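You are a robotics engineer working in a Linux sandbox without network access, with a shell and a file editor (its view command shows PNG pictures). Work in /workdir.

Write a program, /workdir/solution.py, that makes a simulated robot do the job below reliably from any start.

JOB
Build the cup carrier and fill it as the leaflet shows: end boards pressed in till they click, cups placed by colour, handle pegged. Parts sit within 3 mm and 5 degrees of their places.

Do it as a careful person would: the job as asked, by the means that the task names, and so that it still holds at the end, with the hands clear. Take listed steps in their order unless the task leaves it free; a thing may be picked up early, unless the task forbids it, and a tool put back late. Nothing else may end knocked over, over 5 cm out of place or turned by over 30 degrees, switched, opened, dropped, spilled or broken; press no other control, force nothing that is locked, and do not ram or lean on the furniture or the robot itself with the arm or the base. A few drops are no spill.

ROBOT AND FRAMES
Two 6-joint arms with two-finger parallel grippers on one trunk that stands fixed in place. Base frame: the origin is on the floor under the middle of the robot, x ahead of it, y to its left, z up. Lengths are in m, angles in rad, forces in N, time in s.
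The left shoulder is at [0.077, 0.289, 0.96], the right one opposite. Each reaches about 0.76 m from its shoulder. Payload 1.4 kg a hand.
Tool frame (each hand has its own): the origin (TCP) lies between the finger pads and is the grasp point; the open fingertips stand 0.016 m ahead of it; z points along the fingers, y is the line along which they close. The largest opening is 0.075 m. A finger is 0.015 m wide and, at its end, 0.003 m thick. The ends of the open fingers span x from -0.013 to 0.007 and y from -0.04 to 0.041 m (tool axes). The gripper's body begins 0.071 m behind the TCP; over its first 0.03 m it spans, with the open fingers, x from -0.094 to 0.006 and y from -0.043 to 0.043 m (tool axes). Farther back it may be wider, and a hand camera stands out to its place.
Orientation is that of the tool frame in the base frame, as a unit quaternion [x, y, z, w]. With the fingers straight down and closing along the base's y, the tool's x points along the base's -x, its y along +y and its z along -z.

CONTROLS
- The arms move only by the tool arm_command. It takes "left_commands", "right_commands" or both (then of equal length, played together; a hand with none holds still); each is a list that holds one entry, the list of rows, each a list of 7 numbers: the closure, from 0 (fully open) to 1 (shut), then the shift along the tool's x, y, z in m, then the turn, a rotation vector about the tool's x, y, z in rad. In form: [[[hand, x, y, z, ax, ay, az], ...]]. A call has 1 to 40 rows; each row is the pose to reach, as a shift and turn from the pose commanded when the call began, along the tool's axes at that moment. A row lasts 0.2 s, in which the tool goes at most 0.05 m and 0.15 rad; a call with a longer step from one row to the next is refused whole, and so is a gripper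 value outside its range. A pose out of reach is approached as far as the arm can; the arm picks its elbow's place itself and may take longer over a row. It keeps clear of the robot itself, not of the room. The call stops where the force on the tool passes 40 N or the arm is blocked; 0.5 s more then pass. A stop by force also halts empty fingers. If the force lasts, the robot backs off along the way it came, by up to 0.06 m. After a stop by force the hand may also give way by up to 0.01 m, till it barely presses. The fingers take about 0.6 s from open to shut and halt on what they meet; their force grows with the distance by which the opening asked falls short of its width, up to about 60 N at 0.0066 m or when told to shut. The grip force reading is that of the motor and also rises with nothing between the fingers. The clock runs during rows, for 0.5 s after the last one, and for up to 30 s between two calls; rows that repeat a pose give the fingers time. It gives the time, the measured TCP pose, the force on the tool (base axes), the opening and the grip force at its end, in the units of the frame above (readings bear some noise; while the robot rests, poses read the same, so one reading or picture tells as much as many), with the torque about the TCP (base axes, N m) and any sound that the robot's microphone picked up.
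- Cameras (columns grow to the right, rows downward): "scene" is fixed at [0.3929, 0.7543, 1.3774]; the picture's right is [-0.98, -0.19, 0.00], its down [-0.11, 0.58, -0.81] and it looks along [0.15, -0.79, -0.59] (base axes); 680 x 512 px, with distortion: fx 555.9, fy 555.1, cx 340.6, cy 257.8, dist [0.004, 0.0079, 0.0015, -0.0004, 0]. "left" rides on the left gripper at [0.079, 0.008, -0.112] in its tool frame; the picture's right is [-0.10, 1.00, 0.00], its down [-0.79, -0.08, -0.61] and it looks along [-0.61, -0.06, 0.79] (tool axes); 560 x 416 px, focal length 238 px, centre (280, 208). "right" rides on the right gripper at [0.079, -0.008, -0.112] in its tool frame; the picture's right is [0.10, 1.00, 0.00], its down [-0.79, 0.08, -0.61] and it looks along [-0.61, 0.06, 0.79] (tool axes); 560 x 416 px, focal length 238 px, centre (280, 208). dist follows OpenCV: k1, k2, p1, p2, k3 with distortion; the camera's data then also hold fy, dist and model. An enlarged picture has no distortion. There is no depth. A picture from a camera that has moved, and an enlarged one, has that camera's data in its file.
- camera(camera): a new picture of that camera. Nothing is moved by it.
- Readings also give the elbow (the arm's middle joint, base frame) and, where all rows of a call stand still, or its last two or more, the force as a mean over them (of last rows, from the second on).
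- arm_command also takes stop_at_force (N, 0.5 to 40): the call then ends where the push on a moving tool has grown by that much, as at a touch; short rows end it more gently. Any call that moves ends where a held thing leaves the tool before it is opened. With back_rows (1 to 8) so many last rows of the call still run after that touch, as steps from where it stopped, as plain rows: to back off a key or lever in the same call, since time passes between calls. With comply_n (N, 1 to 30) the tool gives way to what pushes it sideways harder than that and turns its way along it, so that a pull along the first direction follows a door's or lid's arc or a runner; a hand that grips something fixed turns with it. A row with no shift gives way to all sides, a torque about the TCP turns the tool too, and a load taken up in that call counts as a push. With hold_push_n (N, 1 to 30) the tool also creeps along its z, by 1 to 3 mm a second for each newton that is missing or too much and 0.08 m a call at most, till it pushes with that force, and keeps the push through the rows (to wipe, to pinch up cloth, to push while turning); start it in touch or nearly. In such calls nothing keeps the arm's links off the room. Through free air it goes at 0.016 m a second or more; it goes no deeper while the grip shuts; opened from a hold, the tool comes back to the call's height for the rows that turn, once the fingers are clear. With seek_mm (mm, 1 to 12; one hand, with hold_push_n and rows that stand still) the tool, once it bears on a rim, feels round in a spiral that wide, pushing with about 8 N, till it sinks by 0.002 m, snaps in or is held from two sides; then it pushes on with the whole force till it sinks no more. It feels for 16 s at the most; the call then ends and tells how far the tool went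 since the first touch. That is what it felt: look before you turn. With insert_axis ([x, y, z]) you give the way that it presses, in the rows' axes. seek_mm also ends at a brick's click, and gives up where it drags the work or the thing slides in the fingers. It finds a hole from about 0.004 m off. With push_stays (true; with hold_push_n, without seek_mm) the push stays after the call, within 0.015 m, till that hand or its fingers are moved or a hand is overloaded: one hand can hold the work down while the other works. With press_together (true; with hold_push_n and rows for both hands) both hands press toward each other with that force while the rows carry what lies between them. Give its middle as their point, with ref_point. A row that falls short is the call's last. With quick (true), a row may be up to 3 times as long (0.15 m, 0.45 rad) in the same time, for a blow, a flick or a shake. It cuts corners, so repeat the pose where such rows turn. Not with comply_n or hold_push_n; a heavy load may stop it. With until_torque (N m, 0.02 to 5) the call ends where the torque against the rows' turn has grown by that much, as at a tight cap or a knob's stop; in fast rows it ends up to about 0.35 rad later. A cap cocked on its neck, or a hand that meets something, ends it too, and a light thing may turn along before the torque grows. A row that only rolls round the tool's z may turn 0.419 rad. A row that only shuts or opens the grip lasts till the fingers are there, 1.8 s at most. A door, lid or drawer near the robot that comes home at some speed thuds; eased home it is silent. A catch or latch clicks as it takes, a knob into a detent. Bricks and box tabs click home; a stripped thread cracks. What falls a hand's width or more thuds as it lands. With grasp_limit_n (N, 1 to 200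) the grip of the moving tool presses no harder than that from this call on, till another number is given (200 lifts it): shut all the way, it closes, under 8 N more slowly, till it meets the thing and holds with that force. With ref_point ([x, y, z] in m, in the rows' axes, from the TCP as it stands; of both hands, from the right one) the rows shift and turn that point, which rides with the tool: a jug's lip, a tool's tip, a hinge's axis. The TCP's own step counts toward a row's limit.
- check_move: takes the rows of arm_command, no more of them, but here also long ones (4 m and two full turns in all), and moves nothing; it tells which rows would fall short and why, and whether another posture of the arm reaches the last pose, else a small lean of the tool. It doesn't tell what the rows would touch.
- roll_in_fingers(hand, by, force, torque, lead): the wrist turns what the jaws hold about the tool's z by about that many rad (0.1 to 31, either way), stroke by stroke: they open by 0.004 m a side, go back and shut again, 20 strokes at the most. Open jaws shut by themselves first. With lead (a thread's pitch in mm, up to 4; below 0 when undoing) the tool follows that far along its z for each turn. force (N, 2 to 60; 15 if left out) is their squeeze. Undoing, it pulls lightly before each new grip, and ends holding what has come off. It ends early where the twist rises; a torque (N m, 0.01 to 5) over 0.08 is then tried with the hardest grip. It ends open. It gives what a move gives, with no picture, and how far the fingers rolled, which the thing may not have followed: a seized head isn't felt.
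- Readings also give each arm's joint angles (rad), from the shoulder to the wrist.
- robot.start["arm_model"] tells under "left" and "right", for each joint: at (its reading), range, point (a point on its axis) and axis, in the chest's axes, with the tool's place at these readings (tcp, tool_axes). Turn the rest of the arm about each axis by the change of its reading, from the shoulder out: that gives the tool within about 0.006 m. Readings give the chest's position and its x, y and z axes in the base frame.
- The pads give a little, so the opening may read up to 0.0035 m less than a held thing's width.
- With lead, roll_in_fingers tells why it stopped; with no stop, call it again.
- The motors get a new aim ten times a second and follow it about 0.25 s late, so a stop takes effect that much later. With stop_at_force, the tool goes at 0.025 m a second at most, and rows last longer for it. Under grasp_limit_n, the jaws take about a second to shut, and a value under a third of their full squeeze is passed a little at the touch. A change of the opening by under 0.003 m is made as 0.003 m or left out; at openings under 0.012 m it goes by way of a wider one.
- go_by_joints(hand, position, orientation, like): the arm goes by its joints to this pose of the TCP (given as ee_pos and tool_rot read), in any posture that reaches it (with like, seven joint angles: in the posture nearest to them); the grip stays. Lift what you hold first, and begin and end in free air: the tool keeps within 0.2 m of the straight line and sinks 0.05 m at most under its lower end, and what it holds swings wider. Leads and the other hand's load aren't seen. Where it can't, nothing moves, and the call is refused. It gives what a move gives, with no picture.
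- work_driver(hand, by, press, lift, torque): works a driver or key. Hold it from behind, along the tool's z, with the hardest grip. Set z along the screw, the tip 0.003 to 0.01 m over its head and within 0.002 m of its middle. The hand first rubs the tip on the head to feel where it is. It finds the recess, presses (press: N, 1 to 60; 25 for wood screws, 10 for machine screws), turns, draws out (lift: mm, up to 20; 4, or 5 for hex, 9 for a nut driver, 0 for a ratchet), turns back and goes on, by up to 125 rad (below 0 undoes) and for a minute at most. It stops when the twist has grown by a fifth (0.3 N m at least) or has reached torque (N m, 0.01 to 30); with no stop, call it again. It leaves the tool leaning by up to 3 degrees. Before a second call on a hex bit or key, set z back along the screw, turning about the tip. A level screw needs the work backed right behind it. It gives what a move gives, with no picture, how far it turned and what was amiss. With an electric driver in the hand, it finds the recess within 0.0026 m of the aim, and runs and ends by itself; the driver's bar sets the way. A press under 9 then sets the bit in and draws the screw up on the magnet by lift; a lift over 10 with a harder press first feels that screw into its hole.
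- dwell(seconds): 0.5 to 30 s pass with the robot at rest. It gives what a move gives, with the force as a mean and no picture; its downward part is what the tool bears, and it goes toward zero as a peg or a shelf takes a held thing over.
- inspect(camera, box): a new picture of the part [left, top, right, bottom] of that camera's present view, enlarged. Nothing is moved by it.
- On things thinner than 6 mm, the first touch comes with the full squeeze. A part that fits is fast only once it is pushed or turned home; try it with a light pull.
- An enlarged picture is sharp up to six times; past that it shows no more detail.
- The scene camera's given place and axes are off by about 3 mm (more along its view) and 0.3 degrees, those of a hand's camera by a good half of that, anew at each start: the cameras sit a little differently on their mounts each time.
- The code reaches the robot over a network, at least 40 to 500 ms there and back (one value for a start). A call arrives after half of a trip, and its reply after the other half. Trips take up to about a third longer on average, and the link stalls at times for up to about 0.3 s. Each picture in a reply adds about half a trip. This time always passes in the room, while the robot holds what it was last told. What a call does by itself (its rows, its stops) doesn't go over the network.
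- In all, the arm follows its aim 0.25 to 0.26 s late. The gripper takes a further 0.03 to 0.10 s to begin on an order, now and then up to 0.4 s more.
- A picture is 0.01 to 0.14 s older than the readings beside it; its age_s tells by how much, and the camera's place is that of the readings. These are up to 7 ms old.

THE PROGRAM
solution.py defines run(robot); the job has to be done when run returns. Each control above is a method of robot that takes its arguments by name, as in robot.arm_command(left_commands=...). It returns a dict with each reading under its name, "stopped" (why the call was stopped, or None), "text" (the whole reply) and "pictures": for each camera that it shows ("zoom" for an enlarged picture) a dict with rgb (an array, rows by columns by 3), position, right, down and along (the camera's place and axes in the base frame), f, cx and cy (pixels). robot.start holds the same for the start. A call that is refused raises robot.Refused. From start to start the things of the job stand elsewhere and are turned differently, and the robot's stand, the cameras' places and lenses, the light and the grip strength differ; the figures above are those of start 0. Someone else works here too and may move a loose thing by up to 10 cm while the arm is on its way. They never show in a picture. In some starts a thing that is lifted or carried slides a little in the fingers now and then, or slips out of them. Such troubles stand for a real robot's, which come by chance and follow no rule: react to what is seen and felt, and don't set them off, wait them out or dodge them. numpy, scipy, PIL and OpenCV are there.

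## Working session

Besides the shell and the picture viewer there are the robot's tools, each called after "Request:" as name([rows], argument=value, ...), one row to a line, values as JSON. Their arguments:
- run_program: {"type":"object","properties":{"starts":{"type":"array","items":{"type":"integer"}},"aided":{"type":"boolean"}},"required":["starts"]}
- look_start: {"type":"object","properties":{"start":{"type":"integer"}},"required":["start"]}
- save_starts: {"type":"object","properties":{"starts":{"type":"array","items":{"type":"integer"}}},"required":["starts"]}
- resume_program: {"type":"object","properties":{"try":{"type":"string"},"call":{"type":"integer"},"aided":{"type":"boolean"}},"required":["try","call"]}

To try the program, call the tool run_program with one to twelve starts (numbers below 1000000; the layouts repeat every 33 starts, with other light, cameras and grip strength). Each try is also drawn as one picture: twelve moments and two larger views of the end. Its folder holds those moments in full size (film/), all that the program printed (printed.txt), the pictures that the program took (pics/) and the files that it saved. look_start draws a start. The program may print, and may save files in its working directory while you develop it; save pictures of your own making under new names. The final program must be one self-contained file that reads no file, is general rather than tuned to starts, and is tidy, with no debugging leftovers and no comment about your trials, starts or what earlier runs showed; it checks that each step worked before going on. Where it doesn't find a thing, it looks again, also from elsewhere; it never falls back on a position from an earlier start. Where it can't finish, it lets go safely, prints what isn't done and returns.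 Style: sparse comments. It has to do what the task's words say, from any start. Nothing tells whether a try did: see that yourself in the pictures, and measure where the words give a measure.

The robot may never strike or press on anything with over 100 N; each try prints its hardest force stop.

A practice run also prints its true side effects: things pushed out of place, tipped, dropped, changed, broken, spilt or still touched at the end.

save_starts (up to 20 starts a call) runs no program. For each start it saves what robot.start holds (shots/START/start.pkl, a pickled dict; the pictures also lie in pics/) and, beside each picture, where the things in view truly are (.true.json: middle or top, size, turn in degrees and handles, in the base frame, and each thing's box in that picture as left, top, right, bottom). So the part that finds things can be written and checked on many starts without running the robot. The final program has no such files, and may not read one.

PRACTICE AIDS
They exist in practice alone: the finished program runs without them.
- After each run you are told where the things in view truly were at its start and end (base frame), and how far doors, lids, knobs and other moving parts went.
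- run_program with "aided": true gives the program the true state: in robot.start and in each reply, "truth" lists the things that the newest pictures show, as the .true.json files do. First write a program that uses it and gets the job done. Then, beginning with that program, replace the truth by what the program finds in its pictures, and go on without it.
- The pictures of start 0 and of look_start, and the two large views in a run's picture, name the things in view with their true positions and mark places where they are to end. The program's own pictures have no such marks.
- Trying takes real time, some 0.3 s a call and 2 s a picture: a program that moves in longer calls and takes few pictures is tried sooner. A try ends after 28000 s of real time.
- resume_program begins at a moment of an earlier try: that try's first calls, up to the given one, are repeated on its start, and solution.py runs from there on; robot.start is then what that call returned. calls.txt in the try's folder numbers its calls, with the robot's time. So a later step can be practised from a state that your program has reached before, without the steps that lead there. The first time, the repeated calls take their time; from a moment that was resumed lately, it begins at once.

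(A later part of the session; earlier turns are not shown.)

```bash
cd /workdir/dev; cat src/a_geom.py src/b_shapes.py
```

```text
import itertools
import math
import re
from collections import Counter

import cv2
import numpy as np
from scipy import ndimage
from scipy.optimize import least_squares
from scipy.spatial import cKDTree
from scipy.spatial.transform import Rotation

MM = 1e-3
DEG = math.pi / 180
TABLE = 0.73
EX, EY, EZ = np.eye(3)
DOWN = np.diag([-1.0, 1.0, -1.0, 1.0])
norm, inv = np.linalg.norm, np.linalg.inv


class Failed(Exception):
    pass


class Upset(Failed):
    """A trouble that another go may mend; `lost` is a thing that has to be looked for first."""

    def __init__(self, text, lost=None):
        super().__init__(text)
        self.lost = lost


class Stopped(Upset):
    pass


# ---------------------------------------------------------------- poses

def first(items):
    return items[0]


def ramp(x, lo, hi):
    return np.clip((x - lo) / (hi - lo), 0, 1)


def unit(v):
    return v / np.maximum(norm(v, axis=-1, keepdims=True), 1e-12)


def wrap(a, period=2 * math.pi):
    return (a + period / 2) % period - period / 2


def pose(p=(0, 0, 0), r=(0, 0, 0)):
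    T = np.eye(4)
    T[:3, :3] = r if np.ndim(r) == 2 else cv2.Rodrigues(np.array(r, float))[0]
    T[:3, 3] = p
    return T


def shift(x=0.0, y=0.0, z=0.0):
    return pose((x, y, z))


def turn(x=0.0, y=0.0, z=0.0):
    return pose(r=(x, y, z))


def flat(x, y, yaw, z=TABLE):
    return pose((x, y, z), (0, 0, yaw))


def hanging(x, y, z, heading=0.0, lean=0.0, sway=0.0):
    """A tool pose with the fingers down; angles in degrees, a lean takes the fingertips toward the heading."""
    return flat(x, y, heading * DEG, z) @ turn(y=-lean * DEG) @ turn(x=sway * DEG) @ DOWN


def twist(T):
    return np.r_[T[:3, 3], Rotation.from_matrix(T[:3, :3]).as_rotvec()]


def untwist(d):
    return pose(d[:3], d[3:])


def apply(T, X):
    return np.asarray(X) @ T[:3, :3].T + T[:3, 3]


def yaw_of(T):
    return math.atan2(T[1, 0], T[0, 0])


def levelled(T):
    return flat(*T[:2, 3], yaw_of(T))


def between(A, B, s):
    return A @ untwist(s * twist(inv(A) @ B))


def spread(xy, z, tilt, yaw):
    return np.array([xy * MM, xy * MM, z * MM, tilt * DEG, tilt * DEG, yaw * DEG])
# ---------------------------------------------------------------- shapes of the parts (drawn in mm)

def trapezoids(loops, normal):
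    u = unit(np.cross(normal, np.eye(3)[np.argmin(np.abs(normal))]))
    v = np.cross(normal, u)
    a = np.vstack(loops)
    b = np.vstack([np.roll(loop, -1, 0) for loop in loops])
    ua, ub = a @ u, b @ u
    cuts = np.unique(np.round(ua, 4))
    out = []
    for lo, hi in zip(cuts, cuts[1:]):
        k = (ua - (lo + hi) / 2) * (ub - (lo + hi) / 2) < 0
        p, q = (a[k] + (b[k] - a[k]) * ((c - ua[k]) / (ub[k] - ua[k]))[:, None] for c in (lo, hi))
        order = np.argsort((p + q) @ v)
        out += [[p[i], q[i], q[j], p[j]] for i, j in zip(order[::2], order[1::2])]
    return out


def band(lower, upper):
    n = len(lower)
    return [[np.array([lower[i], lower[(i + 1) % n], upper[(i + 1) % n], upper[i]])] for i in range(n)]


def tube(rings):
    return [face for lower, upper in zip(rings, rings[1:]) for face in band(lower, upper)]


def solid(rings, holes=(), pockets=()):
    """Faces of a body lofted through rings; holes run right through it, pockets open at its last ring."""
    faces = tube(rings)
    for h in (*holes, *pockets):
        faces += tube([ring[::-1] for ring in h])
    faces.append([rings[0][::-1]] + [h[0] for h in holes])
    faces.append([rings[-1]] + [h[-1][::-1] for h in (*holes, *pockets)])
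    return faces + [[h[0]] for h in pockets]


class Shape:
    """A mesh: quads that hide things, and edges with the normals of their two faces."""

    def __init__(self, faces, hue=None, grain=4):
        self.hue = hue
        quads, normals, sides = [], [], {}
        for loops in faces:
            loops = [p[norm(p - np.roll(p, 1, 0), axis=1) > 1e-6] for p in loops]
            area = np.cross(loops[0], np.roll(loops[0], -1, 0)).sum(0) if len(loops[0]) > 2 else np.zeros(3)
            if norm(area) < 1e-6:
                continue
            n = unit(area)
            simple = len(loops) == 1 and len(loops[0]) <= 4
            parts = [loops[0][[0, 1, 2, -1]]] if simple else trapezoids(loops, n)
            quads += parts
            normals += [n] * len(parts)
            for p in loops:
                keys = [tuple(x) for x in np.round(p, 4)]
                for a, b in zip(keys, keys[1:] + keys[:1]):
                    sides[a, b] = n
        edges = [(a, b, n, sides[b, a]) for (a, b), n in sides.items()
                 if a < b and (b, a) in sides and n @ sides[b, a] < 0.9995]
        self.a, self.b, self.n1, self.n2 = np.array(edges).transpose(1, 0, 2) * [[[MM]], [[MM]], [[1]], [[1]]]
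        self.sharp = (self.n1 * self.n2).sum(1) < 0.87
        self.quads, self.normals = np.array(quads) * MM, np.array(normals)
        self.lo, self.hi = self.quads.min((0, 1)), self.quads.max((0, 1))
        self.centre, self.radius = (self.lo + self.hi) / 2, norm(self.hi - self.lo) / 2
        self.corners = np.array(list(itertools.product(*zip(self.lo, self.hi))))
        dots = np.vstack([scatter(quad, n, grain * MM) for quad, n in zip(self.quads, self.normals)])
        keep = np.unique(np.round(dots[:, :3] / (0.6 * grain * MM)), axis=0, return_index=True)[1]
        self.dots, self.facing = dots[keep, :3], dots[keep, 3:]


def scatter(quad, normal, gap):
    a, b, c, d = quad
    u = np.linspace(0, 1, int(max(norm(b - a), norm(c - d)) / gap) + 2)[:, None, None]
    v = np.linspace(0, 1, int(max(norm(d - a), norm(c - b)) / gap) + 2)[:, None]
    X = ((a + u * (b - a)) * (1 - v) + (d + u * (c - d)) * v).reshape(-1, 3)
    return np.c_[X, np.tile(normal, (len(X), 1))]


def oblong(hx, hy, z, x=0, y=0, cut=0):
    pts = [(hx, cut - hy), (hx, hy - cut), (hx - cut, hy), (cut - hx, hy),
           (-hx, hy - cut), (-hx, cut - hy), (cut - hx, -hy), (hx - cut, -hy)]
    return np.array([(x + a, y + b, z) for a, b in (pts if cut else pts[1::2])], float)


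def circle(r, z, x=0, n=32):
    a = np.arange(n) * 2 * math.pi / n
    return np.c_[x + r * np.cos(a), r * np.sin(a), np.full(n, float(z))]


def block(x0, x1, y0, y1, z0, z1):
    return solid([oblong((x1 - x0) / 2, (y1 - y0) / 2, z, (x0 + x1) / 2, (y0 + y1) / 2) for z in (z0, z1)])


def plate(half, thick, holes=()):
    """An upright board along x from the right half of its outline: rows of (x, z, bevel, up)."""
    half = np.array([(*p, 0, 0)[:4] for p in half], float)
    x, z, bevel, up = np.vstack([half, half[::-1] * [-1, 1, 1, 1]]).T
    face = z - bevel * up
    rings = [np.c_[x, y + 0 * x, h] for y, h in
             ((thick / 2, face), (thick / 2 - bevel, z), (bevel - thick / 2, z), (-thick / 2, face))]
    return solid(rings, holes)


def notch(x, width, mouth, root, cut, bevel=0):
    up = 1 if mouth > root else -1
    h = up * width / 2
    pts = [(x + h + up * cut, mouth, bevel, up), (x + h, mouth - up * cut), (x + h, root),
           (x - h, root), (x - h, mouth - up * cut), (x - h - up * cut, mouth, bevel, up)]
    return [p for p in pts if p[0] > 0]


def window(hx, hz, z, y):
    return oblong(hx, hz, 0, 0, z)[:, [0, 2, 1]] + [0, y, 0]


def pocket(hx, hy, x, y, cut):
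    return [oblong(hx, hy, 6, x, y), oblong(hx, hy, 14 - cut, x, y), oblong(hx + cut, hy + cut, 14, x, y)]


PITCH = 62
HOLE_Z = 122
PEG_X = 107
END_EDGE = [(74, 50), (40, 66), (18.5, 100), (18.5, 131), (11.5, 138)]
CUP_WALL = [(18.6, 0), (21.7, 8), (23.5, 36), (24.4, 72), (21.3, 72), (0.1, 8)]

BASE = Shape(solid([oblong(116, 77, z, cut=5) for z in (0, 14)], pockets=(
    [pocket(107.5, 3.4, 0, y, 1) for y in (-PITCH, 0, PITCH)]
    + [pocket(4.3, 10.3, x, y, 1) for x in (-93, 93) for y in (-31, 31)])), 'wood')
LONG = Shape(plate([(106, 0, 1, -1), (107, 1), (107, 50, 1, 1)] + notch(93, 9, 50, 29, 2, 1)
                   + notch(31, 9, 50, 29, 2, 1), 6), 'wood')
CROSS = Shape(plate(notch(0, 7.2, 0, 21, 2) + notch(PITCH, 7.2, 0, 21, 2) + [(74, 0), (74, 42)], 8), 'wood')
END = Shape(plate(notch(0, 7.2, 8, 29, 2) + [(21, 8), (21, 1.5), (22.5, 0), (39.5, 0), (41, 1.5), (41, 8)]
                  + notch(PITCH, 7.2, 8, 29, 2) + [(74, 8)] + END_EDGE, 8,
                  [[window(7.5 + c, 8.6 + c, HOLE_Z, y) for c, y in ((1.2, 4), (0, 2.8), (0, -2.8), (1.2, -4))]]),
            'wood')
BAR = Shape(solid([oblong(122, 7, z, cut=2.5) for z in (-8, 8)],
                  [[circle(r, z, x, 16) for r, z in ((3.3, -8), (3.3, 7.5), (3.8, 8))] for x in (-PEG_X, PEG_X)]), 'wood')
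PEG = Shape(solid([circle(r, z, n=24) for r, z in
                   ((1.8, -24), (3, -21.5), (3, 0), (6.8, 0), (6.8, 22.5), (4.9, 25))]), 'red')
CUPS = {hue: Shape(solid([circle(r, z) for r, z in CUP_WALL]), hue) for hue in ('blue', 'white', 'green')}
RACK = Shape(block(-56, 56, -125, 125, 0, 20), 'dark')
LEAFLET = Shape(solid([oblong(2, 210, 0, 2), oblong(2, 210, 265, 142)]), 'white', 8)
STAND = Shape(solid([oblong(50, 22, z) for z in (0, 30)],
                    [[circle(3.5, z, x, 12) for z in (0, 30)] for x in (-25, 25)]), 'wood')

# The finger, in tool axes: (height over the TCP, its back edge in x, its thickness).
FINGER_CUTS = [(-16, -5, 3), (0, -19, 6), (10, -29, 8), (30, -60, 16), (45, -96, 23), (62, -96, 25)]
FINGERS = [Shape(solid([oblong((6.5 - x) / 2, t / 2, -h, (6.5 + x) / 2, side * t / 2)
                        for h, x, t in FINGER_CUTS[::-1]])) for side in (-1, 1)]
PALM = Shape(block(-96, 7, -44, 44, -90, -62) + solid([circle(32, z, -44, 8) for z in (-200, -90)]), grain=9)
BOOM = Shape(block(-15, 70, -14, 14, -128, -115) + block(66, 102, -26, 26, -140, -106), grain=9)
LIMBS = [Shape(block(-45, 45, -45, 45, -40, 300), grain=25), Shape(block(-40, 285, -40, 40, -20, 95), grain=25),
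         Shape(block(-35, 42, -40, 40, -105, 38) + block(42, 100, -30, 30, -102, -25), grain=20)]
TRUNK = Shape(block(-100, 155, -390, 390, 795, 855) + block(-60, 20, -40, 40, 855, 1400)
              + block(0, 115, 245, 355, 855, 990) + block(0, 115, -355, -245, 855, 990), grain=15)
```

```bash
cd /workdir/dev; cat src/c_vision.py
```

```text
# ---------------------------------------------------------------- fitting the shapes to pictures

class Node:
    """A frame that rides on its parent; it may carry a shape, and `play` is how far it may be from where it was."""

    def __init__(self, name, shape=None, T=None, parent=None, play=None):
        self.name, self.shape, self.parent, self.play = name, shape, parent, play
        self.T = np.eye(4) if T is None else T
        self.seat, self.share = None, 1.0

    def world(self):
        return self.T if self.parent is None else self.parent.world() @ self.T

    def chain(self):
        return [self] + ([] if self.parent is None else self.parent.chain())

    def attach(self, parent):
        T = self.world()
        self.parent, self.T = parent, T if parent is None else inv(parent.world()) @ T

    def dots(self):
        return apply(self.world(), self.shape.dots)

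    def middle(self):
        return apply(self.world(), self.shape.centre)


def corners(node, T=None):
    return apply(node.world() if T is None else T, node.shape.corners)


def settle(poses):
    for node, T in poses.items():
        node.T = T


def camera_pose(picture):
    u, _, vt = np.linalg.svd(np.c_[picture['right'], picture['down'], picture['along']])
    return pose(picture['position'], u @ vt)


def sample(image, uv):
    flat_uv = np.asarray(uv, np.float32).reshape(-1, 2)
    n = len(flat_uv)
    grid = np.zeros((n // 1024 + 1, 1024, 2), np.float32)
    grid.reshape(-1, 2)[:n] = flat_uv
    out = cv2.remap(image, grid, None, cv2.INTER_LINEAR, borderMode=cv2.BORDER_REPLICATE)
    return out.reshape(-1, *image.shape[2:])[:n].reshape(np.shape(uv)[:-1] + image.shape[2:])


def hue_score(tone, hue):
    """How well tones (log colours, less that of the cloth) agree with a hue."""
    a, b, light = tone[..., 0] - tone[..., 1], tone[..., 1] - tone[..., 2], tone.mean(-1)
    if hue == 'wood':
        return ramp(a + b, 0.35, 0.58) * ramp(b - 0.35 * a, -0.05, 0.05) * ramp(a, 0, 0.1)
    if hue == 'red':
        return ramp(a - 2 * b, 0.1, 0.35) * ramp(a, 0.2, 0.4)
    if hue == 'green':
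        return ramp(b - a, 0.15, 0.3) * ramp(a, 0.1, 0)
    if hue == 'blue':
        return np.maximum(ramp(-a - b, 0.15, 0.35), ramp(-b, 0.02, 0.14) * ramp(light, -0.4, -0.8))
    if hue == 'white':
        return ramp(np.hypot(a - 0.17, b - 0.2), 0.2, 0.12) * ramp(light, -0.7, -0.4)
    if hue == 'dark':
        return ramp(light, -0.1, -0.4)
    return ramp(np.hypot(a, b), 0.14, 0.07)


class View:
    """A hand's picture, taken from the frame `eye` past the nodes in `body`."""

    def __init__(self, picture, eye, body=(), cloth=None):
        self.eye, self.body = eye, list(body)
        self.f = float(picture['f'])
        self.c = np.array([picture['cx'], picture['cy']], float) - PIXEL_MIDDLE
        self.rgb = np.ascontiguousarray(picture['rgb'])
        self.size = np.array(self.rgb.shape[1::-1])
        self.cloth = self.commonest_tone() if cloth is None else cloth
        self.tones, self.zoom = {}, 1.0

    def commonest_tone(self):
        spots = np.mgrid[0.3:0.7:0.005, -0.45:0.45:0.005, TABLE:TABLE + 1].reshape(3, -1).T
        tone = np.log(sample(cv2.blur(self.rgb, (5, 5)), self.project(spots[self.sees(spots, [])])) + 14.0)
        chroma = np.diff(tone)
        near = norm(chroma[::20, None] - chroma, axis=2) < 0.04
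        return np.median(tone[near[near.sum(1).argmax()]], 0).astype(np.float32)

    def tone(self, blur):
        if blur not in self.tones:
            self.tones[blur] = np.log(cv2.GaussianBlur(self.rgb.astype(np.float32), (0, 0), blur) + 14) - self.cloth
        return self.tones[blur]

    def freeze(self):
        """Cuts the view loose from its hand, which may then move on."""
        self.eye = Node('eye', T=self.eye.world())
        self.body = [Node(n.name, n.shape, inv(self.eye.T) @ n.world(), self.eye) for n in self.body]
        return self

    def cover(self, nodes):
        """The pixels that the nodes or the robot take up."""
        mask = np.zeros(self.rgb.shape[:2], np.uint8)
        for node in [*nodes, *self.body]:
            P = apply(inv(self.eye.world()) @ node.world(), node.shape.quads)
            for quad in np.round(self.pixels(P[P[..., 2].min(1) > 0.01])).astype(np.int32):
                cv2.fillConvexPoly(mask, quad, 1)
        return cv2.dilate(mask, np.ones((5, 5), np.uint8))

    def pixels(self, P):
        return self.f * P[..., :2] / np.maximum(P[..., 2:], 1e-3) + self.c

    def project(self, X):
        return self.pixels(apply(inv(self.eye.world()), X))

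    def inside(self, uv, margin=2):
        return ((uv >= margin) & (uv <= self.size - 1 - margin)).all(-1)

    def rays(self, uv):
        uv = np.asarray(uv, float)
        return np.concatenate([(uv - self.c) / self.f, np.ones(uv.shape[:-1] + (1,))], -1)

    def on_level(self, uv, z):
        T = self.eye.world()
        d = self.rays(uv) @ T[:3, :3].T
        return T[:3, 3] + d * ((z - T[2, 3]) / d[..., 2:])

    def sees(self, X, hiders, slack=0.4 * MM):
        from_world = inv(self.eye.world())
        P = apply(from_world, X)
        seen = (P[:, 2] > 0.02) & self.inside(self.pixels(P))
        reach = 1 - slack / norm(P, axis=1)
        for node in [*self.body, *hiders]:
            pick = np.flatnonzero(seen)
            if not len(pick):
                break
            s, T = node.shape, from_world @ node.world()
            origin, d = inv(T)[:3, 3], P[pick] @ T[:3, :3] + 1e-12
            t0, t1 = (s.lo - origin) / d, (s.hi - origin) / d
            enter, leave = np.minimum(t0, t1).max(1), np.maximum(t0, t1).min(1)
            near = (enter <= leave) & (leave > 0) & (enter < reach[pick])
            if not near.any():
                continue
            pick, d = pick[near], d[near]
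            depth = ((s.quads[:, 0] - origin) * s.normals).sum(1)
            front = depth < -1e-7
            V = s.quads[front] - origin
            walls = np.cross(V, np.roll(V, -1, 1)).transpose(1, 2, 0)
            i, j = np.nonzero(np.logical_and.reduce([d @ wall <= 1e-14 for wall in walls]))
            t = depth[front][j] / np.minimum((d[i] * s.normals[front][j]).sum(1), -1e-12)
            seen[pick[i[t < reach[pick[i]]]]] = False
        return seen

    def shows(self, node, hiders):
        """The area, in pixels, over which the node should show, and the part of it that has its hue."""
        T, s = node.world(), node.shape
        step = len(s.dots) // 400 + 1
        X = apply(T, s.dots[::step] + 0.5 * MM * s.facing[::step])
        sight = self.eye.world()[:3, 3] - X
        area = (sight * (s.facing[::step] @ T[:3, :3].T)).sum(1) / norm(sight, axis=1) ** 3
        area = np.maximum(area, 0) * self.sees(X, hiders) * step * (3.5 * MM * self.f) ** 2
        return area.sum(), area @ hue_score(sample(self.tone(0.7), self.project(X)), s.hue)


PIXEL_MIDDLE = 0.5


class Outline:
    """Points on the edges of a node that a view can see, and the picture's edges near each of them."""

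    def __init__(self, view, node, hiders, gap):
        self.view, self.node = view, node
        s, T = node.shape, inv(view.eye.world()) @ node.world()
        sight = unit(inv(T)[:3, 3] - (s.a + s.b) / 2)
        f1, f2 = (s.n1 * sight).sum(1), (s.n2 * sight).sum(1)
        rim = (f1 > 0) != (f2 > 0)
        A, B = apply(T, s.a), apply(T, s.b)
        k = np.flatnonzero((rim | (s.sharp & (f1 > 0))) & (np.maximum(A[:, 2], B[:, 2]) > 0.03))
        length = norm(np.cross(s.b[k] - s.a[k], sight[k]), axis=1) * view.f / np.maximum((A + B)[k, 2] / 2, 0.08)
        count = np.clip(np.round(length / gap), 1, 150).astype(int)
        e = np.repeat(k, count)
        along = (np.arange(len(e)) - np.repeat(np.cumsum(count) - count, count) + 0.5) / np.repeat(count, count)
        span = np.repeat(length / count, count)
        X = s.a[e] + (s.b - s.a)[e] * along[:, None]
        ok = span > (0.3 if s is PEG else 1.2)
        ok[ok] = view.sees(apply(node.world(), X[ok]), hiders)
        e = e[ok]
        self.X, self.span, self.rim = X[ok], np.minimum(span[ok], gap), rim[e]
        self.tangent, self.out = unit(s.b - s.a)[e], unit(s.n1 + s.n2)[e]
        self.weight = self.span / gap
        self.edge = e

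    def locate(self):
        T = inv(self.view.eye.world()) @ self.node.world()
        self.P = apply(T, self.X)
        return self.view.pixels(self.P)

    def aim(self):
        self.uv = self.locate()
        R = (inv(self.view.eye.world()) @ self.node.world())[:3, :3]
        self.along = unit(self.view.pixels(self.P + 1e-4 * self.tangent @ R.T) - self.uv)
        self.normal = self.along[:, ::-1] * [1, -1]
        outward = self.view.pixels(self.P + 1e-4 * self.out @ R.T) - self.uv
        self.normal *= np.where((self.normal * outward).sum(1) < 0, -1, 1)[:, None]

    def profile(self, reach, blur):
        """Strength of the picture's edges along each point's normal."""
        self.aim()
        step = max(0.5, blur * 0.6)
        pad = int(round((1.2 + blur) / step))
        offsets = np.arange(-int(reach / step) - pad, int(reach / step) + pad + 1) * step
        side = np.linspace(-0.4, 0.4, 5)[:, None, None] * self.span[:, None] * self.along
        grid = (self.uv + side)[:, :, None] + offsets[:, None] * self.normal[:, None]
        tone = sample(self.view.tone(blur), grid).mean(0)
        slope = (tone[:, pad + 1:tone.shape[1] - pad + 1] - tone[:, pad - 1:-pad - 1]) * (0.6 + blur) / step
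        grey = slope.mean(2)
        strength = np.sqrt(grey ** 2 + 1.5 * ((slope - grey[..., None]) ** 2).sum(2))
        own = hue_score(tone, self.node.shape.hue)
        inner, outer = own[:, :-2 * pad], own[:, 2 * pad:]
        fits = np.where(self.rim[:, None], inner, np.maximum(inner, outer))
        return offsets[pad:-pad], strength, 0.1 + 0.9 * fits

    def search(self, reach, blur):
        offsets, g, fits = self.profile(reach, blur)
        left, mid, right = g[:, :-2], g[:, 1:-1], g[:, 2:]
        worth = np.where((mid > left) & (mid >= right), ramp(mid, 0.015, 0.3) ** 0.7 * fits[:, 1:-1], 0)
        where = offsets[1:-1] + (offsets[1] - offsets[0]) * np.clip(
            (right - left) / np.maximum(2 * (2 * mid - left - right), 1e-9), -0.5, 0.5)
        top = np.argsort(-worth, 1)[:, :5]
        self.found, self.worth = np.take_along_axis(where, top, 1), np.take_along_axis(worth, top, 1)

    def match(self, width):
        miss = self.found - ((self.locate() - self.uv) * self.normal).sum(1)[:, None]
        w = self.worth * np.exp(-0.5 * (miss / width) ** 2)
        total = w.sum(1)
        return (w * miss).sum(1) / (total + 1e-9), total / (total + 0.12)

    def jacobian(self, free):
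        eye, P = self.view.eye.world(), self.P
        grad = np.c_[self.normal, -(self.normal * P[:, :2]).sum(1) / P[:, 2]] * (self.view.f / P[:, 2:]) @ eye[:3, :3].T
        X = apply(eye, P)
        J = np.zeros((len(P), 6 * len(free)))
        for i, node in enumerate(free):
            sign = (node in self.node.chain()) - (node in self.view.eye.chain())
            if sign:
                T = node.world()
                J[:, 6 * i:6 * i + 6] = sign * np.c_[grad @ T[:3, :3], np.cross(X - T[:3, 3], grad) @ T[:3, :3]]
        return J


COARSE = [(14, 2.0, 6, 3), (7, 1.2, 3, 1.5), (4, 0.7, 1.5, 0.7), (3, 0.7, 0.8, 0.6)]
FINE, WIDE = COARSE[1:], [(26, 3.2, 11, 5)] + COARSE


class Fit:
    """Moves the nodes in `free` (node: spread of its prior) till the edges of `nodes` lie on those in the views."""

    def __init__(self, views, nodes, hiders, free, stages=COARSE, priors=None, gap=9):
        order = list(free)
        priors = {**{n: n.T if n.seat is None else n.seat for n in order}, **(priors or {})}
        stiff = np.concatenate([np.maximum(free[n], 1e-6) ** -2.0 for n in order] or [np.zeros(0)])
        H = np.diag(stiff)
        for k, (reach, blur, wide, narrow) in enumerate(stages):
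            if k in (0, len(stages) - 2):
                lines = [Outline(v, n, hiders, gap) for v in views for n in nodes]
                lines = [o for o in lines if len(o.X)]
            scales = [o.view.zoom ** (0.3 + 0.23 * (len(stages) - 1 - k)) for o in lines]
            for o, scale in zip(lines, scales):
                o.search(reach * scale, blur * scale)
            J = np.vstack([o.jacobian(order) for o in lines] or [np.zeros((0, len(stiff)))])
            for width in np.geomspace(wide, narrow, 6) if lines and order else ():
                miss, w = np.hstack([np.array(o.match(width * s)) * [o.weight ** 0, o.weight / (1 + width * s) ** 2]
                                     for o, s in zip(lines, scales)])
                off = np.concatenate([twist(inv(priors[n]) @ n.T) for n in order])
                H = J.T @ (J * w[:, None]) + np.diag(stiff)
                step = 1.3 * np.linalg.solve(H, J.T @ (w * miss) - stiff * off)
                for i, n in enumerate(order):
                    n.T = n.T @ untwist(step[6 * i:6 * i + 6])
        self.lines, self.order, self.covariance = lines, order, np.linalg.inv(H)
        self.cost = sum(((twist(inv(priors[n]) @ n.T) / np.maximum(free[n], 1e-6)) ** 2).sum() for n in order)
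        for o in lines:
            o.hold = o.match(0.8 * o.view.zoom ** 0.5)[1]

    def support(self, nodes, view=None):
        """The share of the nodes' edge points that the pictures bear out, and their number."""
        lines = [o for o in self.lines if o.node in nodes and view in (None, o.view)]
        count = sum(o.weight.sum() for o in lines)
        return sum((o.hold * o.weight).sum() for o in lines) / max(count, 1e-6), count

    def doubt(self, node):
        i = 6 * self.order.index(node)
        return np.sqrt(np.diag(self.covariance)[i:i + 6])
```

```bash
cd /workdir/dev; cat src/d_kin.py src/e_find.py src/f_hand.py
```

```text
# ---------------------------------------------------------------- the arm's joints

Q_LOW = np.array([-2.583, -1.536, 0.035, -1.536, 0.035, -2.059])
Q_HIGH = np.array([3.019, 2.059, 3.054, 1.536, 3.107, 2.059])
UPPER_ARM, FOREARM, FOREARM_BEND = 0.264, math.hypot(0.245, 0.06), math.atan2(0.06, 0.245)
WRIST_LINK, WRIST = 0.074, np.array([-0.044, 0.0, -0.1663])


def links(side, q):
    """The frames of the six joints and the tool's pose; side is 1 for the left arm, -1 for the right."""
    steps = [(shift(0.06, 0.3 * side, 0.96), turn(z=-side * q[0])), (shift(x=0.02), turn(y=q[1])),
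             (shift(z=UPPER_ARM), turn(y=q[2] - math.pi / 2)), (shift(0.245, 0, 0.06), turn(y=q[3] - math.pi / 2)),
             (shift(z=-WRIST_LINK), turn(x=side * (q[4] - math.pi / 2))), (np.eye(4), turn(z=side * q[5]))]
    frames = list(itertools.accumulate((a @ b for a, b in steps), np.matmul))
    return frames + [frames[-1] @ DOWN @ pose(-WRIST)]


def forward(side, q):
    return links(side, q)[-1]


def joint_rates(side, q):
    frames = links(side, q)
    axes = np.array([sign * F[:3, k] for F, k, sign in zip(frames, (2, 1, 1, 1, 0, 2), (-side, 1, 1, 1, side, side))])
    arms = frames[-1][:3, 3] - np.array([F[:3, 3] for F in frames[:6]])
    return np.r_[np.cross(axes, arms).T, axes.T]


def off_shelf(x, z):
    """The distance from the shelf on which the arms stand."""
    return np.hypot(np.maximum(x - 0.162, 0), np.maximum(z - 0.86, 0))


def backward(side, T, offsets=0.0):
    """Joint angles (elbow up) for one pose or a stack of poses, and how far they stay inside their limits."""
    R = T[..., :3, :3]
    x, y, z = np.moveaxis(T[..., :3, 3] + R @ WRIST - [0.06, 0.3 * side, 0.96], -1, 0)
    az = np.arctan2(y, x)
    c, s = np.cos(az)[..., None], np.sin(az)[..., None]
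    M = R @ DOWN[:3, :3]
    radial, sideways, up = c * M[..., 0, :] + s * M[..., 1, :], c * M[..., 1, :] - s * M[..., 0, :], M[..., 2, :]
    pitch = np.arctan2(radial[..., 2], up[..., 2])
    r, h = np.hypot(x, y) - 0.02 + WRIST_LINK * np.sin(pitch), z + WRIST_LINK * np.cos(pitch)
    cos_elbow = (r * r + h * h - UPPER_ARM ** 2 - FOREARM ** 2) / (2 * UPPER_ARM * FOREARM)
    elbow = np.arccos(np.clip(cos_elbow, -1, 1))
    q2 = np.arctan2(r, h) - np.arctan2(FOREARM * np.sin(elbow), UPPER_ARM + FOREARM * np.cos(elbow))
    q3 = elbow + FOREARM_BEND
    true = np.stack([-side * az, q2, q3, pitch + math.pi - q2 - q3,
                     math.pi / 2 - side * np.arcsin(np.clip(sideways[..., 2], -1, 1)),
                     side * np.arctan2(sideways[..., 0], sideways[..., 1])], -1)
    q = true - offsets
    inside = np.minimum(np.minimum(q, true) - Q_LOW, Q_HIGH - np.maximum(q, true)).min(-1)
    palm = T[..., :3, 3] + R @ [-0.044, 0, -0.07]
    room = np.minimum.reduce([off_shelf(0.06 + (r + 0.02) * c[..., 0], 0.96 + h) - 0.048,
                              off_shelf(0.06 + x, 0.96 + z) - 0.04, off_shelf(palm[..., 0], palm[..., 2]) - 0.045])
    return q, np.minimum.reduce([inside, 3 * (0.97 - cos_elbow), 10 * room])
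# ---------------------------------------------------------------- finding things on the table

CELL = 2 * MM
ANYWHERE = np.array([[0.1, -0.76], [1.0, 0.76]])


def lattice(bounds):
    return np.stack(np.meshgrid(*(np.arange(lo, hi, CELL) for lo, hi in bounds.T), indexing='ij'), -1)


def overhead(views, hue, spots, z, known):
    """A map of the level z: 1 where the views show the hue, -1 where they show another, 0 where unseen."""
    total, weight = np.zeros((2,) + spots.shape[:2], np.float32)
    for view in views:
        T = inv(view.eye.world())
        P = (spots @ T[:3, :2].T + (T[:3, 2] * z + T[:3, 3])).astype(np.float32)
        uv = view.pixels(P).astype(np.float32)
        free = 1 - view.cover(known).astype(np.float32)
        score = (2 * hue_score(view.tone(0.7), hue) - 1) * free
        w = (P[..., 2] > 0.05) * (0.4 / norm(P, axis=-1)) ** 3
        total += w * cv2.remap(score.astype(np.float32), uv, None, cv2.INTER_LINEAR)
        weight += w * cv2.remap(free, uv, None, cv2.INTER_LINEAR)
    return total / (weight + 0.02)


def table_bounds(views):
    spots = lattice(ANYWHERE)
    cloth = ndimage.binary_opening(overhead(views, 'cloth', spots, TABLE, []) > 0.3, np.ones((7, 7)))
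    labels, count = ndimage.label(cloth)
    if not count:
        raise Failed('the table is not in sight')
    sizes = np.bincount(labels.ravel())[1:]
    return np.percentile(spots[np.isin(labels, 1 + np.flatnonzero(sizes > 0.3 * sizes.max()))], [0.2, 99.8], axis=0)


def footprint(root, nodes):
    quads = np.vstack([apply(inv(root.world()) @ n.world(), n.shape.quads) for n in nodes])[..., 1::-1] / CELL
    half = int(norm(quads, axis=-1).max()) + 7
    inner = np.zeros((2 * half + 1,) * 2, np.uint8)
    for quad in np.round((quads + half) * 16).astype(np.int32):
        cv2.fillConvexPoly(inner, quad, 1, shift=4)
    inner = ndimage.binary_fill_holes(inner)
    away = ndimage.distance_transform_edt(~inner)
    ring = (away > 1) & (away < 5.5)
    return (inner / inner.sum() - 0.7 * ring / ring.sum()).astype(np.float32), half


def likely_places(views, root, nodes, known, bounds, level, period):
    """Poses on the table at which the nodes' footprint stands out, best first."""
    template, half = footprint(root, nodes)
    spots = lattice(bounds + [[-half * CELL], [half * CELL]])
    hue = nodes[0].shape.hue
    seen = overhead(views, hue, spots, TABLE + level,
                    [n for n in known if n.shape.hue == hue or corners(n)[:, 2].max() > TABLE + level])
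    best, yaws = np.full((2,) + seen.shape, -1, np.float32)
    for yaw in np.arange(0, period + 1e-6, min(2.5 / half, 0.26)):
        M = cv2.getRotationMatrix2D((half, half), yaw / DEG, 1)
        score = cv2.filter2D(seen, -1, cv2.warpAffine(template, M, template.shape))
        yaws[score > best] = yaw
        best = np.maximum(best, score)
    best[((spots < bounds[0]) | (spots > bounds[1])).any(-1)] = -1
    while best.max() > 0.35:
        k = np.unravel_index(best.argmax(), best.shape)
        yield flat(*spots[k], yaws[k])
        best[norm(spots - spots[k], axis=-1) < 0.014] = -1


def evidence(views, nodes, hiders, fit):
    """From 0 to 1: how well edges and hues bear the nodes out; blur takes some of the hue from a small thing."""
    areas, hues = np.transpose([v.shows(n, hiders) for v in views for n in nodes])
    share, count = fit.support(nodes)
    gain = 1.2 + 7 / math.sqrt(areas.max() + 50)
    return share * min(1, gain * hues.sum() / (areas.sum() + 1e-6)) * count / (count + 2)


def search(views, root, nodes, known, bounds, level, period, play=spread(8, 0, 0, 5), count=5):
    """Puts `root` where the views show its nodes best, and tells the evidence for that."""
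    best = 0.0, root.T
    hiders = known + nodes
    for place in itertools.islice(likely_places(views, root, nodes, known, bounds, level, period), count):
        for yaw in (0, math.pi)[:1 + (period > math.pi)]:
            root.T = place @ turn(z=yaw)
            if any(n.shape is k.shape and norm(n.middle() - k.middle()) < 0.9 * min(n.shape.hi - n.shape.lo)
                   for n in nodes for k in known):
                continue
            chosen = sorted(views, key=lambda v: -v.shows(nodes[len(nodes) // 2], hiders)[0])[:4]
            eyes = {v.eye: v.eye.T for v in chosen if len(chosen) > 1}
            free = {root: play, **dict.fromkeys(eyes, spread(1.5, 1.5, 0.4, 0.4))}
            fit = Fit(chosen, nodes, hiders, free, COARSE)
            best = max(best, (evidence(chosen, nodes, hiders, fit), root.T), key=first)
            settle(eyes)
    root.T = best[1]
    return best[0]
# ---------------------------------------------------------------- one arm with its hand and camera

OPEN = 0.075
LASH = np.array([2.1, 2.0, 0.8, 0.0, 0.9, 0.8]) * 1e-3
STIFFNESS = np.array([80.0, 80, 80, 20, 20, 20])
FRICTION = np.array([4.9, 3, 7, 5.3, 7.2, 6.6]) * 1e-3
FRICTION_PER_REACH = np.array([0, 25, 0, 0, 0, 0]) * 1e-3
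CLOSE_ENOUGH = np.array([1.0, 1.2, 1.5, 2, 3, 3]) * 1e-3
SHAKE, SHAKE_PERIODS = np.array([2.2, 1.6, 2.2, 3, 3, 3]), np.array([4.3, 3.4, 5.2, 3.8, 4.7, 3.1])
ERRORS = np.r_[[0.003] * 3, 0.007, 0.007, 0.003, 0.01, 0.015, 0.015, [0.04] * 3, [0.0014] * 3, [0.002] * 3]


def hull_at(width):
    return np.vstack([FINGERS[0].dots - EY * width / 2, FINGERS[1].dots + EY * width / 2, PALM.dots, BOOM.dots])


class Hand:
    """Keeps the tool's true pose, from the readings and what the pictures showed to be amiss with them."""

    def __init__(self, robot, name, side):
        self.robot, self.name, self.side = robot, name, side
        self.tool = Node(name, play=spread(2.5, 2.5, 0.4, 0.4))
        self.eye = Node('camera', parent=self.tool)
        self.fingers = [Node('finger', shape, parent=self.tool) for shape in FINGERS]
        self.gripper = self.fingers + [Node('palm', shape, parent=self.tool) for shape in (PALM, BOOM)]
        self.limbs = [Node('limb', shape) for shape in LIMBS]
        self.body = self.gripper + self.limbs
        self.frame, self.offsets, self.slack = np.eye(4), np.zeros(6), np.eye(4)
        self.way, self.push = np.zeros(6), np.zeros(3)
        self.sag = np.zeros(6)
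        self.closure, self.load, self.grasp, self.cloth = 0.0, None, None, None
        self.heard, self.adrift = '', False
        self.read(robot.start)
        self.goal, self.aim = self.q, self.tool.T
        picture = robot.start['pictures'][name]
        self.mount = self.eye.T = inv(self.tool.T) @ camera_pose(picture)
        self.lens = View(picture, self.eye, self.gripper[:3], np.zeros(3))
        self.lens.rgb = None  #DBG

    def set_errors(self, errors):
        errors, shoulder = errors * ERRORS, shift(0.06, 0.3 * self.side, 0.96)
        self.frame, self.offsets = shoulder @ untwist(errors[:6]) @ inv(shoulder), errors[6:12]
        self.eye.T = self.mount @ untwist(errors[12:])

    def pose_at(self, q):
        return self.frame @ forward(self.side, q + self.offsets) @ self.slack

    def joints_for(self, T):
        return backward(self.side, inv(self.frame) @ T @ inv(self.slack), self.offsets)

    def limbs_at(self, q):
        return [self.frame @ F for F in links(self.side, q + self.offsets)[1:4]]

    def read(self, reply):
        """The joint readings are coarse, so the tool's pose is used to sharpen them."""
        q = np.delete(reply[self.name + '_joint angles'], 2)
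        T = pose(reply[self.name + '_ee_pos'], Rotation.from_quat(reply[self.name + '_tool_rot']).as_matrix())
        F, weight = forward(self.side, q), np.array([6, 6, 6, 1, 1, 1])
        miss = np.r_[T[:3, 3] - F[:3, 3], twist(T @ inv(F))[3:]]
        J = joint_rates(self.side, q) * weight[:, None]
        self.q = q + np.linalg.solve(J.T @ J + np.eye(6), J.T @ (miss * weight)) - LASH * self.way
        self.width = float(reply[self.name + '_grip_width'])
        self.force = np.array(reply[self.name + '_ft_force'])
        self.refresh()

    def refresh(self):
        self.tool.T = self.pose_at(self.q)
        for finger, side in zip(self.fingers, (-1, 1)):
            finger.T = shift(y=side * self.width / 2)
        for limb, T in zip(self.limbs, self.limbs_at(self.q)):
            limb.T = T

    def trust(self):
        """Takes the tool's pose, as a fit has left it, for the true one."""
        self.slack = self.slack @ inv(self.pose_at(self.q)) @ self.tool.T

    def ghost(self, q):
        """The arm and hand as they would stand at these joint angles."""
        return ([Node(n.name, n.shape, self.pose_at(q) @ n.T) for n in self.gripper]
                + [Node('limb', shape, T) for shape, T in zip(LIMBS, self.limbs_at(q))])

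    def jump(self, T):
        """Goes by the robot's own path to a pose as it is read; for free air only."""
        q = backward(self.side, T)[0]
        self.way = np.where(abs(q - self.goal) > 0.03, np.sign(q - self.goal), self.way)
        self.read(self.robot.go_by_joints(hand=self.name, position=T[:3, 3].tolist(), like=np.insert(q, 2, 0).tolist(),
                                          orientation=Rotation.from_matrix(T[:3, :3]).as_quat().tolist()))
        self.goal, self.aim, self.adrift = q, T, False

    def send(self, poses, **options):
        rows, last = [], self.aim
        for T in poses:
            step = twist(inv(last) @ T)
            n = int(max(norm(step[:3]) / 0.048, norm(step[3:]) / 0.14)) + 1
            rows += [between(last, T, (k + 1) / n) for k in range(n)]
            last = T
        for k in range(0, len(rows), 40):
            self.play([self.aim] + rows[k:k + 40], options)

    def play(self, poses, options):
        rows = [[self.closure, *twist(inv(poses[0]) @ T).tolist()] for T in poses[1:]]
        reply = self.robot.arm_command(**{self.name + '_commands': [rows]}, **options)
        self.aim, stopped = poses[-1], reply['stopped']
        self.read(reply)
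        self.heard += ' '.join(line for line in reply['text'].splitlines() if line.startswith('heard'))
        spy_reply(self, reply)  #DBG
        if stopped:
            self.aim = forward(self.side, self.q)
        elif short := re.search(r'out of reach.*?\(row (\d+): ([^;]*);(?: short by ([\d.]+) m)?', reply['text']):
            reached, asked = poses[int(short[1]) - 1:][:2]
            self.aim = between(asked, reached, min(1, float(short[3] or 1) / (norm((asked - reached)[:3, 3]) + 1e-6)))
            stopped = short[2]
        if stopped:
            self.goal, self.push, self.adrift = self.q, np.zeros(3), True
        if self.load and ('left the tool' in reply['text'] or self.width < 0.5 * self.grasp.width):
            raise Upset(f'the {self.load.name} slipped out of the {self.name} hand', self.load)
        if stopped:
            raise Stopped(f'the {self.name} arm was stopped: {stopped}')

    def friction(self, q):
        return FRICTION + FRICTION_PER_REACH * norm(joint_rates(self.side, q)[:3, 0])

    def command(self, q, push):
        q = q + self.sag + joint_rates(self.side, q)[:3].T @ push / STIFFNESS
        return forward(self.side, np.clip(q, Q_LOW + 0.004, Q_HIGH - 0.004))

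    def shake(self, push, vigour=1.0, rows=12):
        """Jiggles all joints just past their friction while pushing lightly, so that a part slips into its seat."""
        t = np.arange(1, rows + 1)[:, None]
        waves = np.sin(2 * math.pi * t / SHAKE_PERIODS + 1e4 * self.q) * np.minimum(np.minimum(t, rows - t) / 2, 1)
        self.push, self.way = np.array(push, float), np.zeros(6)
        self.send([self.command(self.goal + w * vigour * SHAKE * self.friction(self.goal), self.push) for w in waves])

    def drive(self, path, pace=1.0, push=(0, 0, 0), free=True):
        """Eases the joints along a path, leading them by what friction holds back and by what `push` (N) needs."""
        path = np.vstack([self.q if free else self.goal, path])
        path = np.vstack([path[0]] + [np.linspace(a, b, int(abs(b - a).max() / 0.05) + 2)[1:]
                                      for a, b in zip(path, path[1:])])
        poses = [forward(self.side, q) for q in path]
        steps = np.array([twist(inv(a) @ b) for a, b in zip(poses, poses[1:])])
        effort = np.r_[0, np.cumsum(np.maximum(norm(steps[:, :3], axis=1) / 0.035, norm(steps[:, 3:], axis=1) / 0.1)
                                    + 1e-9)] / pace
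        u = np.linspace(0, 1, int(max(1.5 * effort[-1], norm(push - self.push) / 2.5)) + 3)[1:]
        u = u * u * (3 - 2 * u)
        rows = np.array([np.interp(u * effort[-1], effort, column) for column in path.T]).T
        aims, run = [], np.zeros(6)
        for q, change, s in zip(rows, np.diff(np.vstack([path[0], rows]), axis=0), u):
            self.way = np.clip(self.way + change / 2e-3, -1, 1)
            run = np.where(run * change >= 0, run, 0) + change
            drag = self.friction(q) * np.sign(run) * (abs(run) > CLOSE_ENOUGH)
            aims.append(self.command(q + drag, self.push + s * (push - self.push)))
        self.goal, self.push = path[-1], np.array(push, float)
        before = self.q  #DBG
        self.send(aims)
        spy_move(self, before, drag, pace, free)  #DBG
        if free:
            self.sag = self.sag + [0.25, 0.45, 0.45, 0.45, 0.25, 0.25] * np.clip(self.goal - self.q, -0.012, 0.012) * (drag != 0)
            self.sag = np.clip(self.sag, -0.03, 0.03)

    def straight(self, T, start):
        start = self.pose_at(start)
        count = int(norm(T[:3, 3] - start[:3, 3]) / 0.01) + 1
        q = self.joints_for(np.array([between(start, T, (k + 1) / count) for k in range(count)]))[0]
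        return np.clip(q, Q_LOW, Q_HIGH)

    def slide(self, T, pace=0.3, push=(0, 0, 0), free=True):
        self.drive(self.straight(T, self.q if free else self.goal), pace, push, free)

    def relax(self):
        self.goal = self.q
        self.drive(self.q, free=False)

    def press(self, push):
        self.drive(self.goal, push=push, free=False)

    def open(self, width):
        self.closure = float(np.clip(1 - width / OPEN, 0, 1))
        self.send([self.aim] * 2)

    def shut(self, force):
        self.closure = 1.0
        self.send([self.aim] * 5, grasp_limit_n=force)

    def view(self, focus=None, hiders=()):
        """A picture, enlarged about the points `focus` as far as the camera has them in view."""
        size = self.lens.size
        uv = np.array([[0, 0], size]) if focus is None else np.clip(self.lens.project(focus), 0, size)
        part = max((np.ptp(uv, axis=0) + 24) / size)
        if part > 0.9:
            picture = self.robot.camera(camera=self.name)['pictures'][self.name]
        else:
            half = max(part, 0.25) * size / 2
            middle = np.clip((uv.min(0) + uv.max(0)) / 2, half, size - half)
            box = np.round(np.r_[middle - half, middle + half]).astype(int).tolist()
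            picture = self.robot.inspect(camera=self.name, box=box)['pictures']['zoom']
        view = View(picture, self.eye, [*self.lens.body, *hiders], self.cloth)
        view.zoom, self.cloth = view.f / self.lens.f, view.cloth
        return view
```

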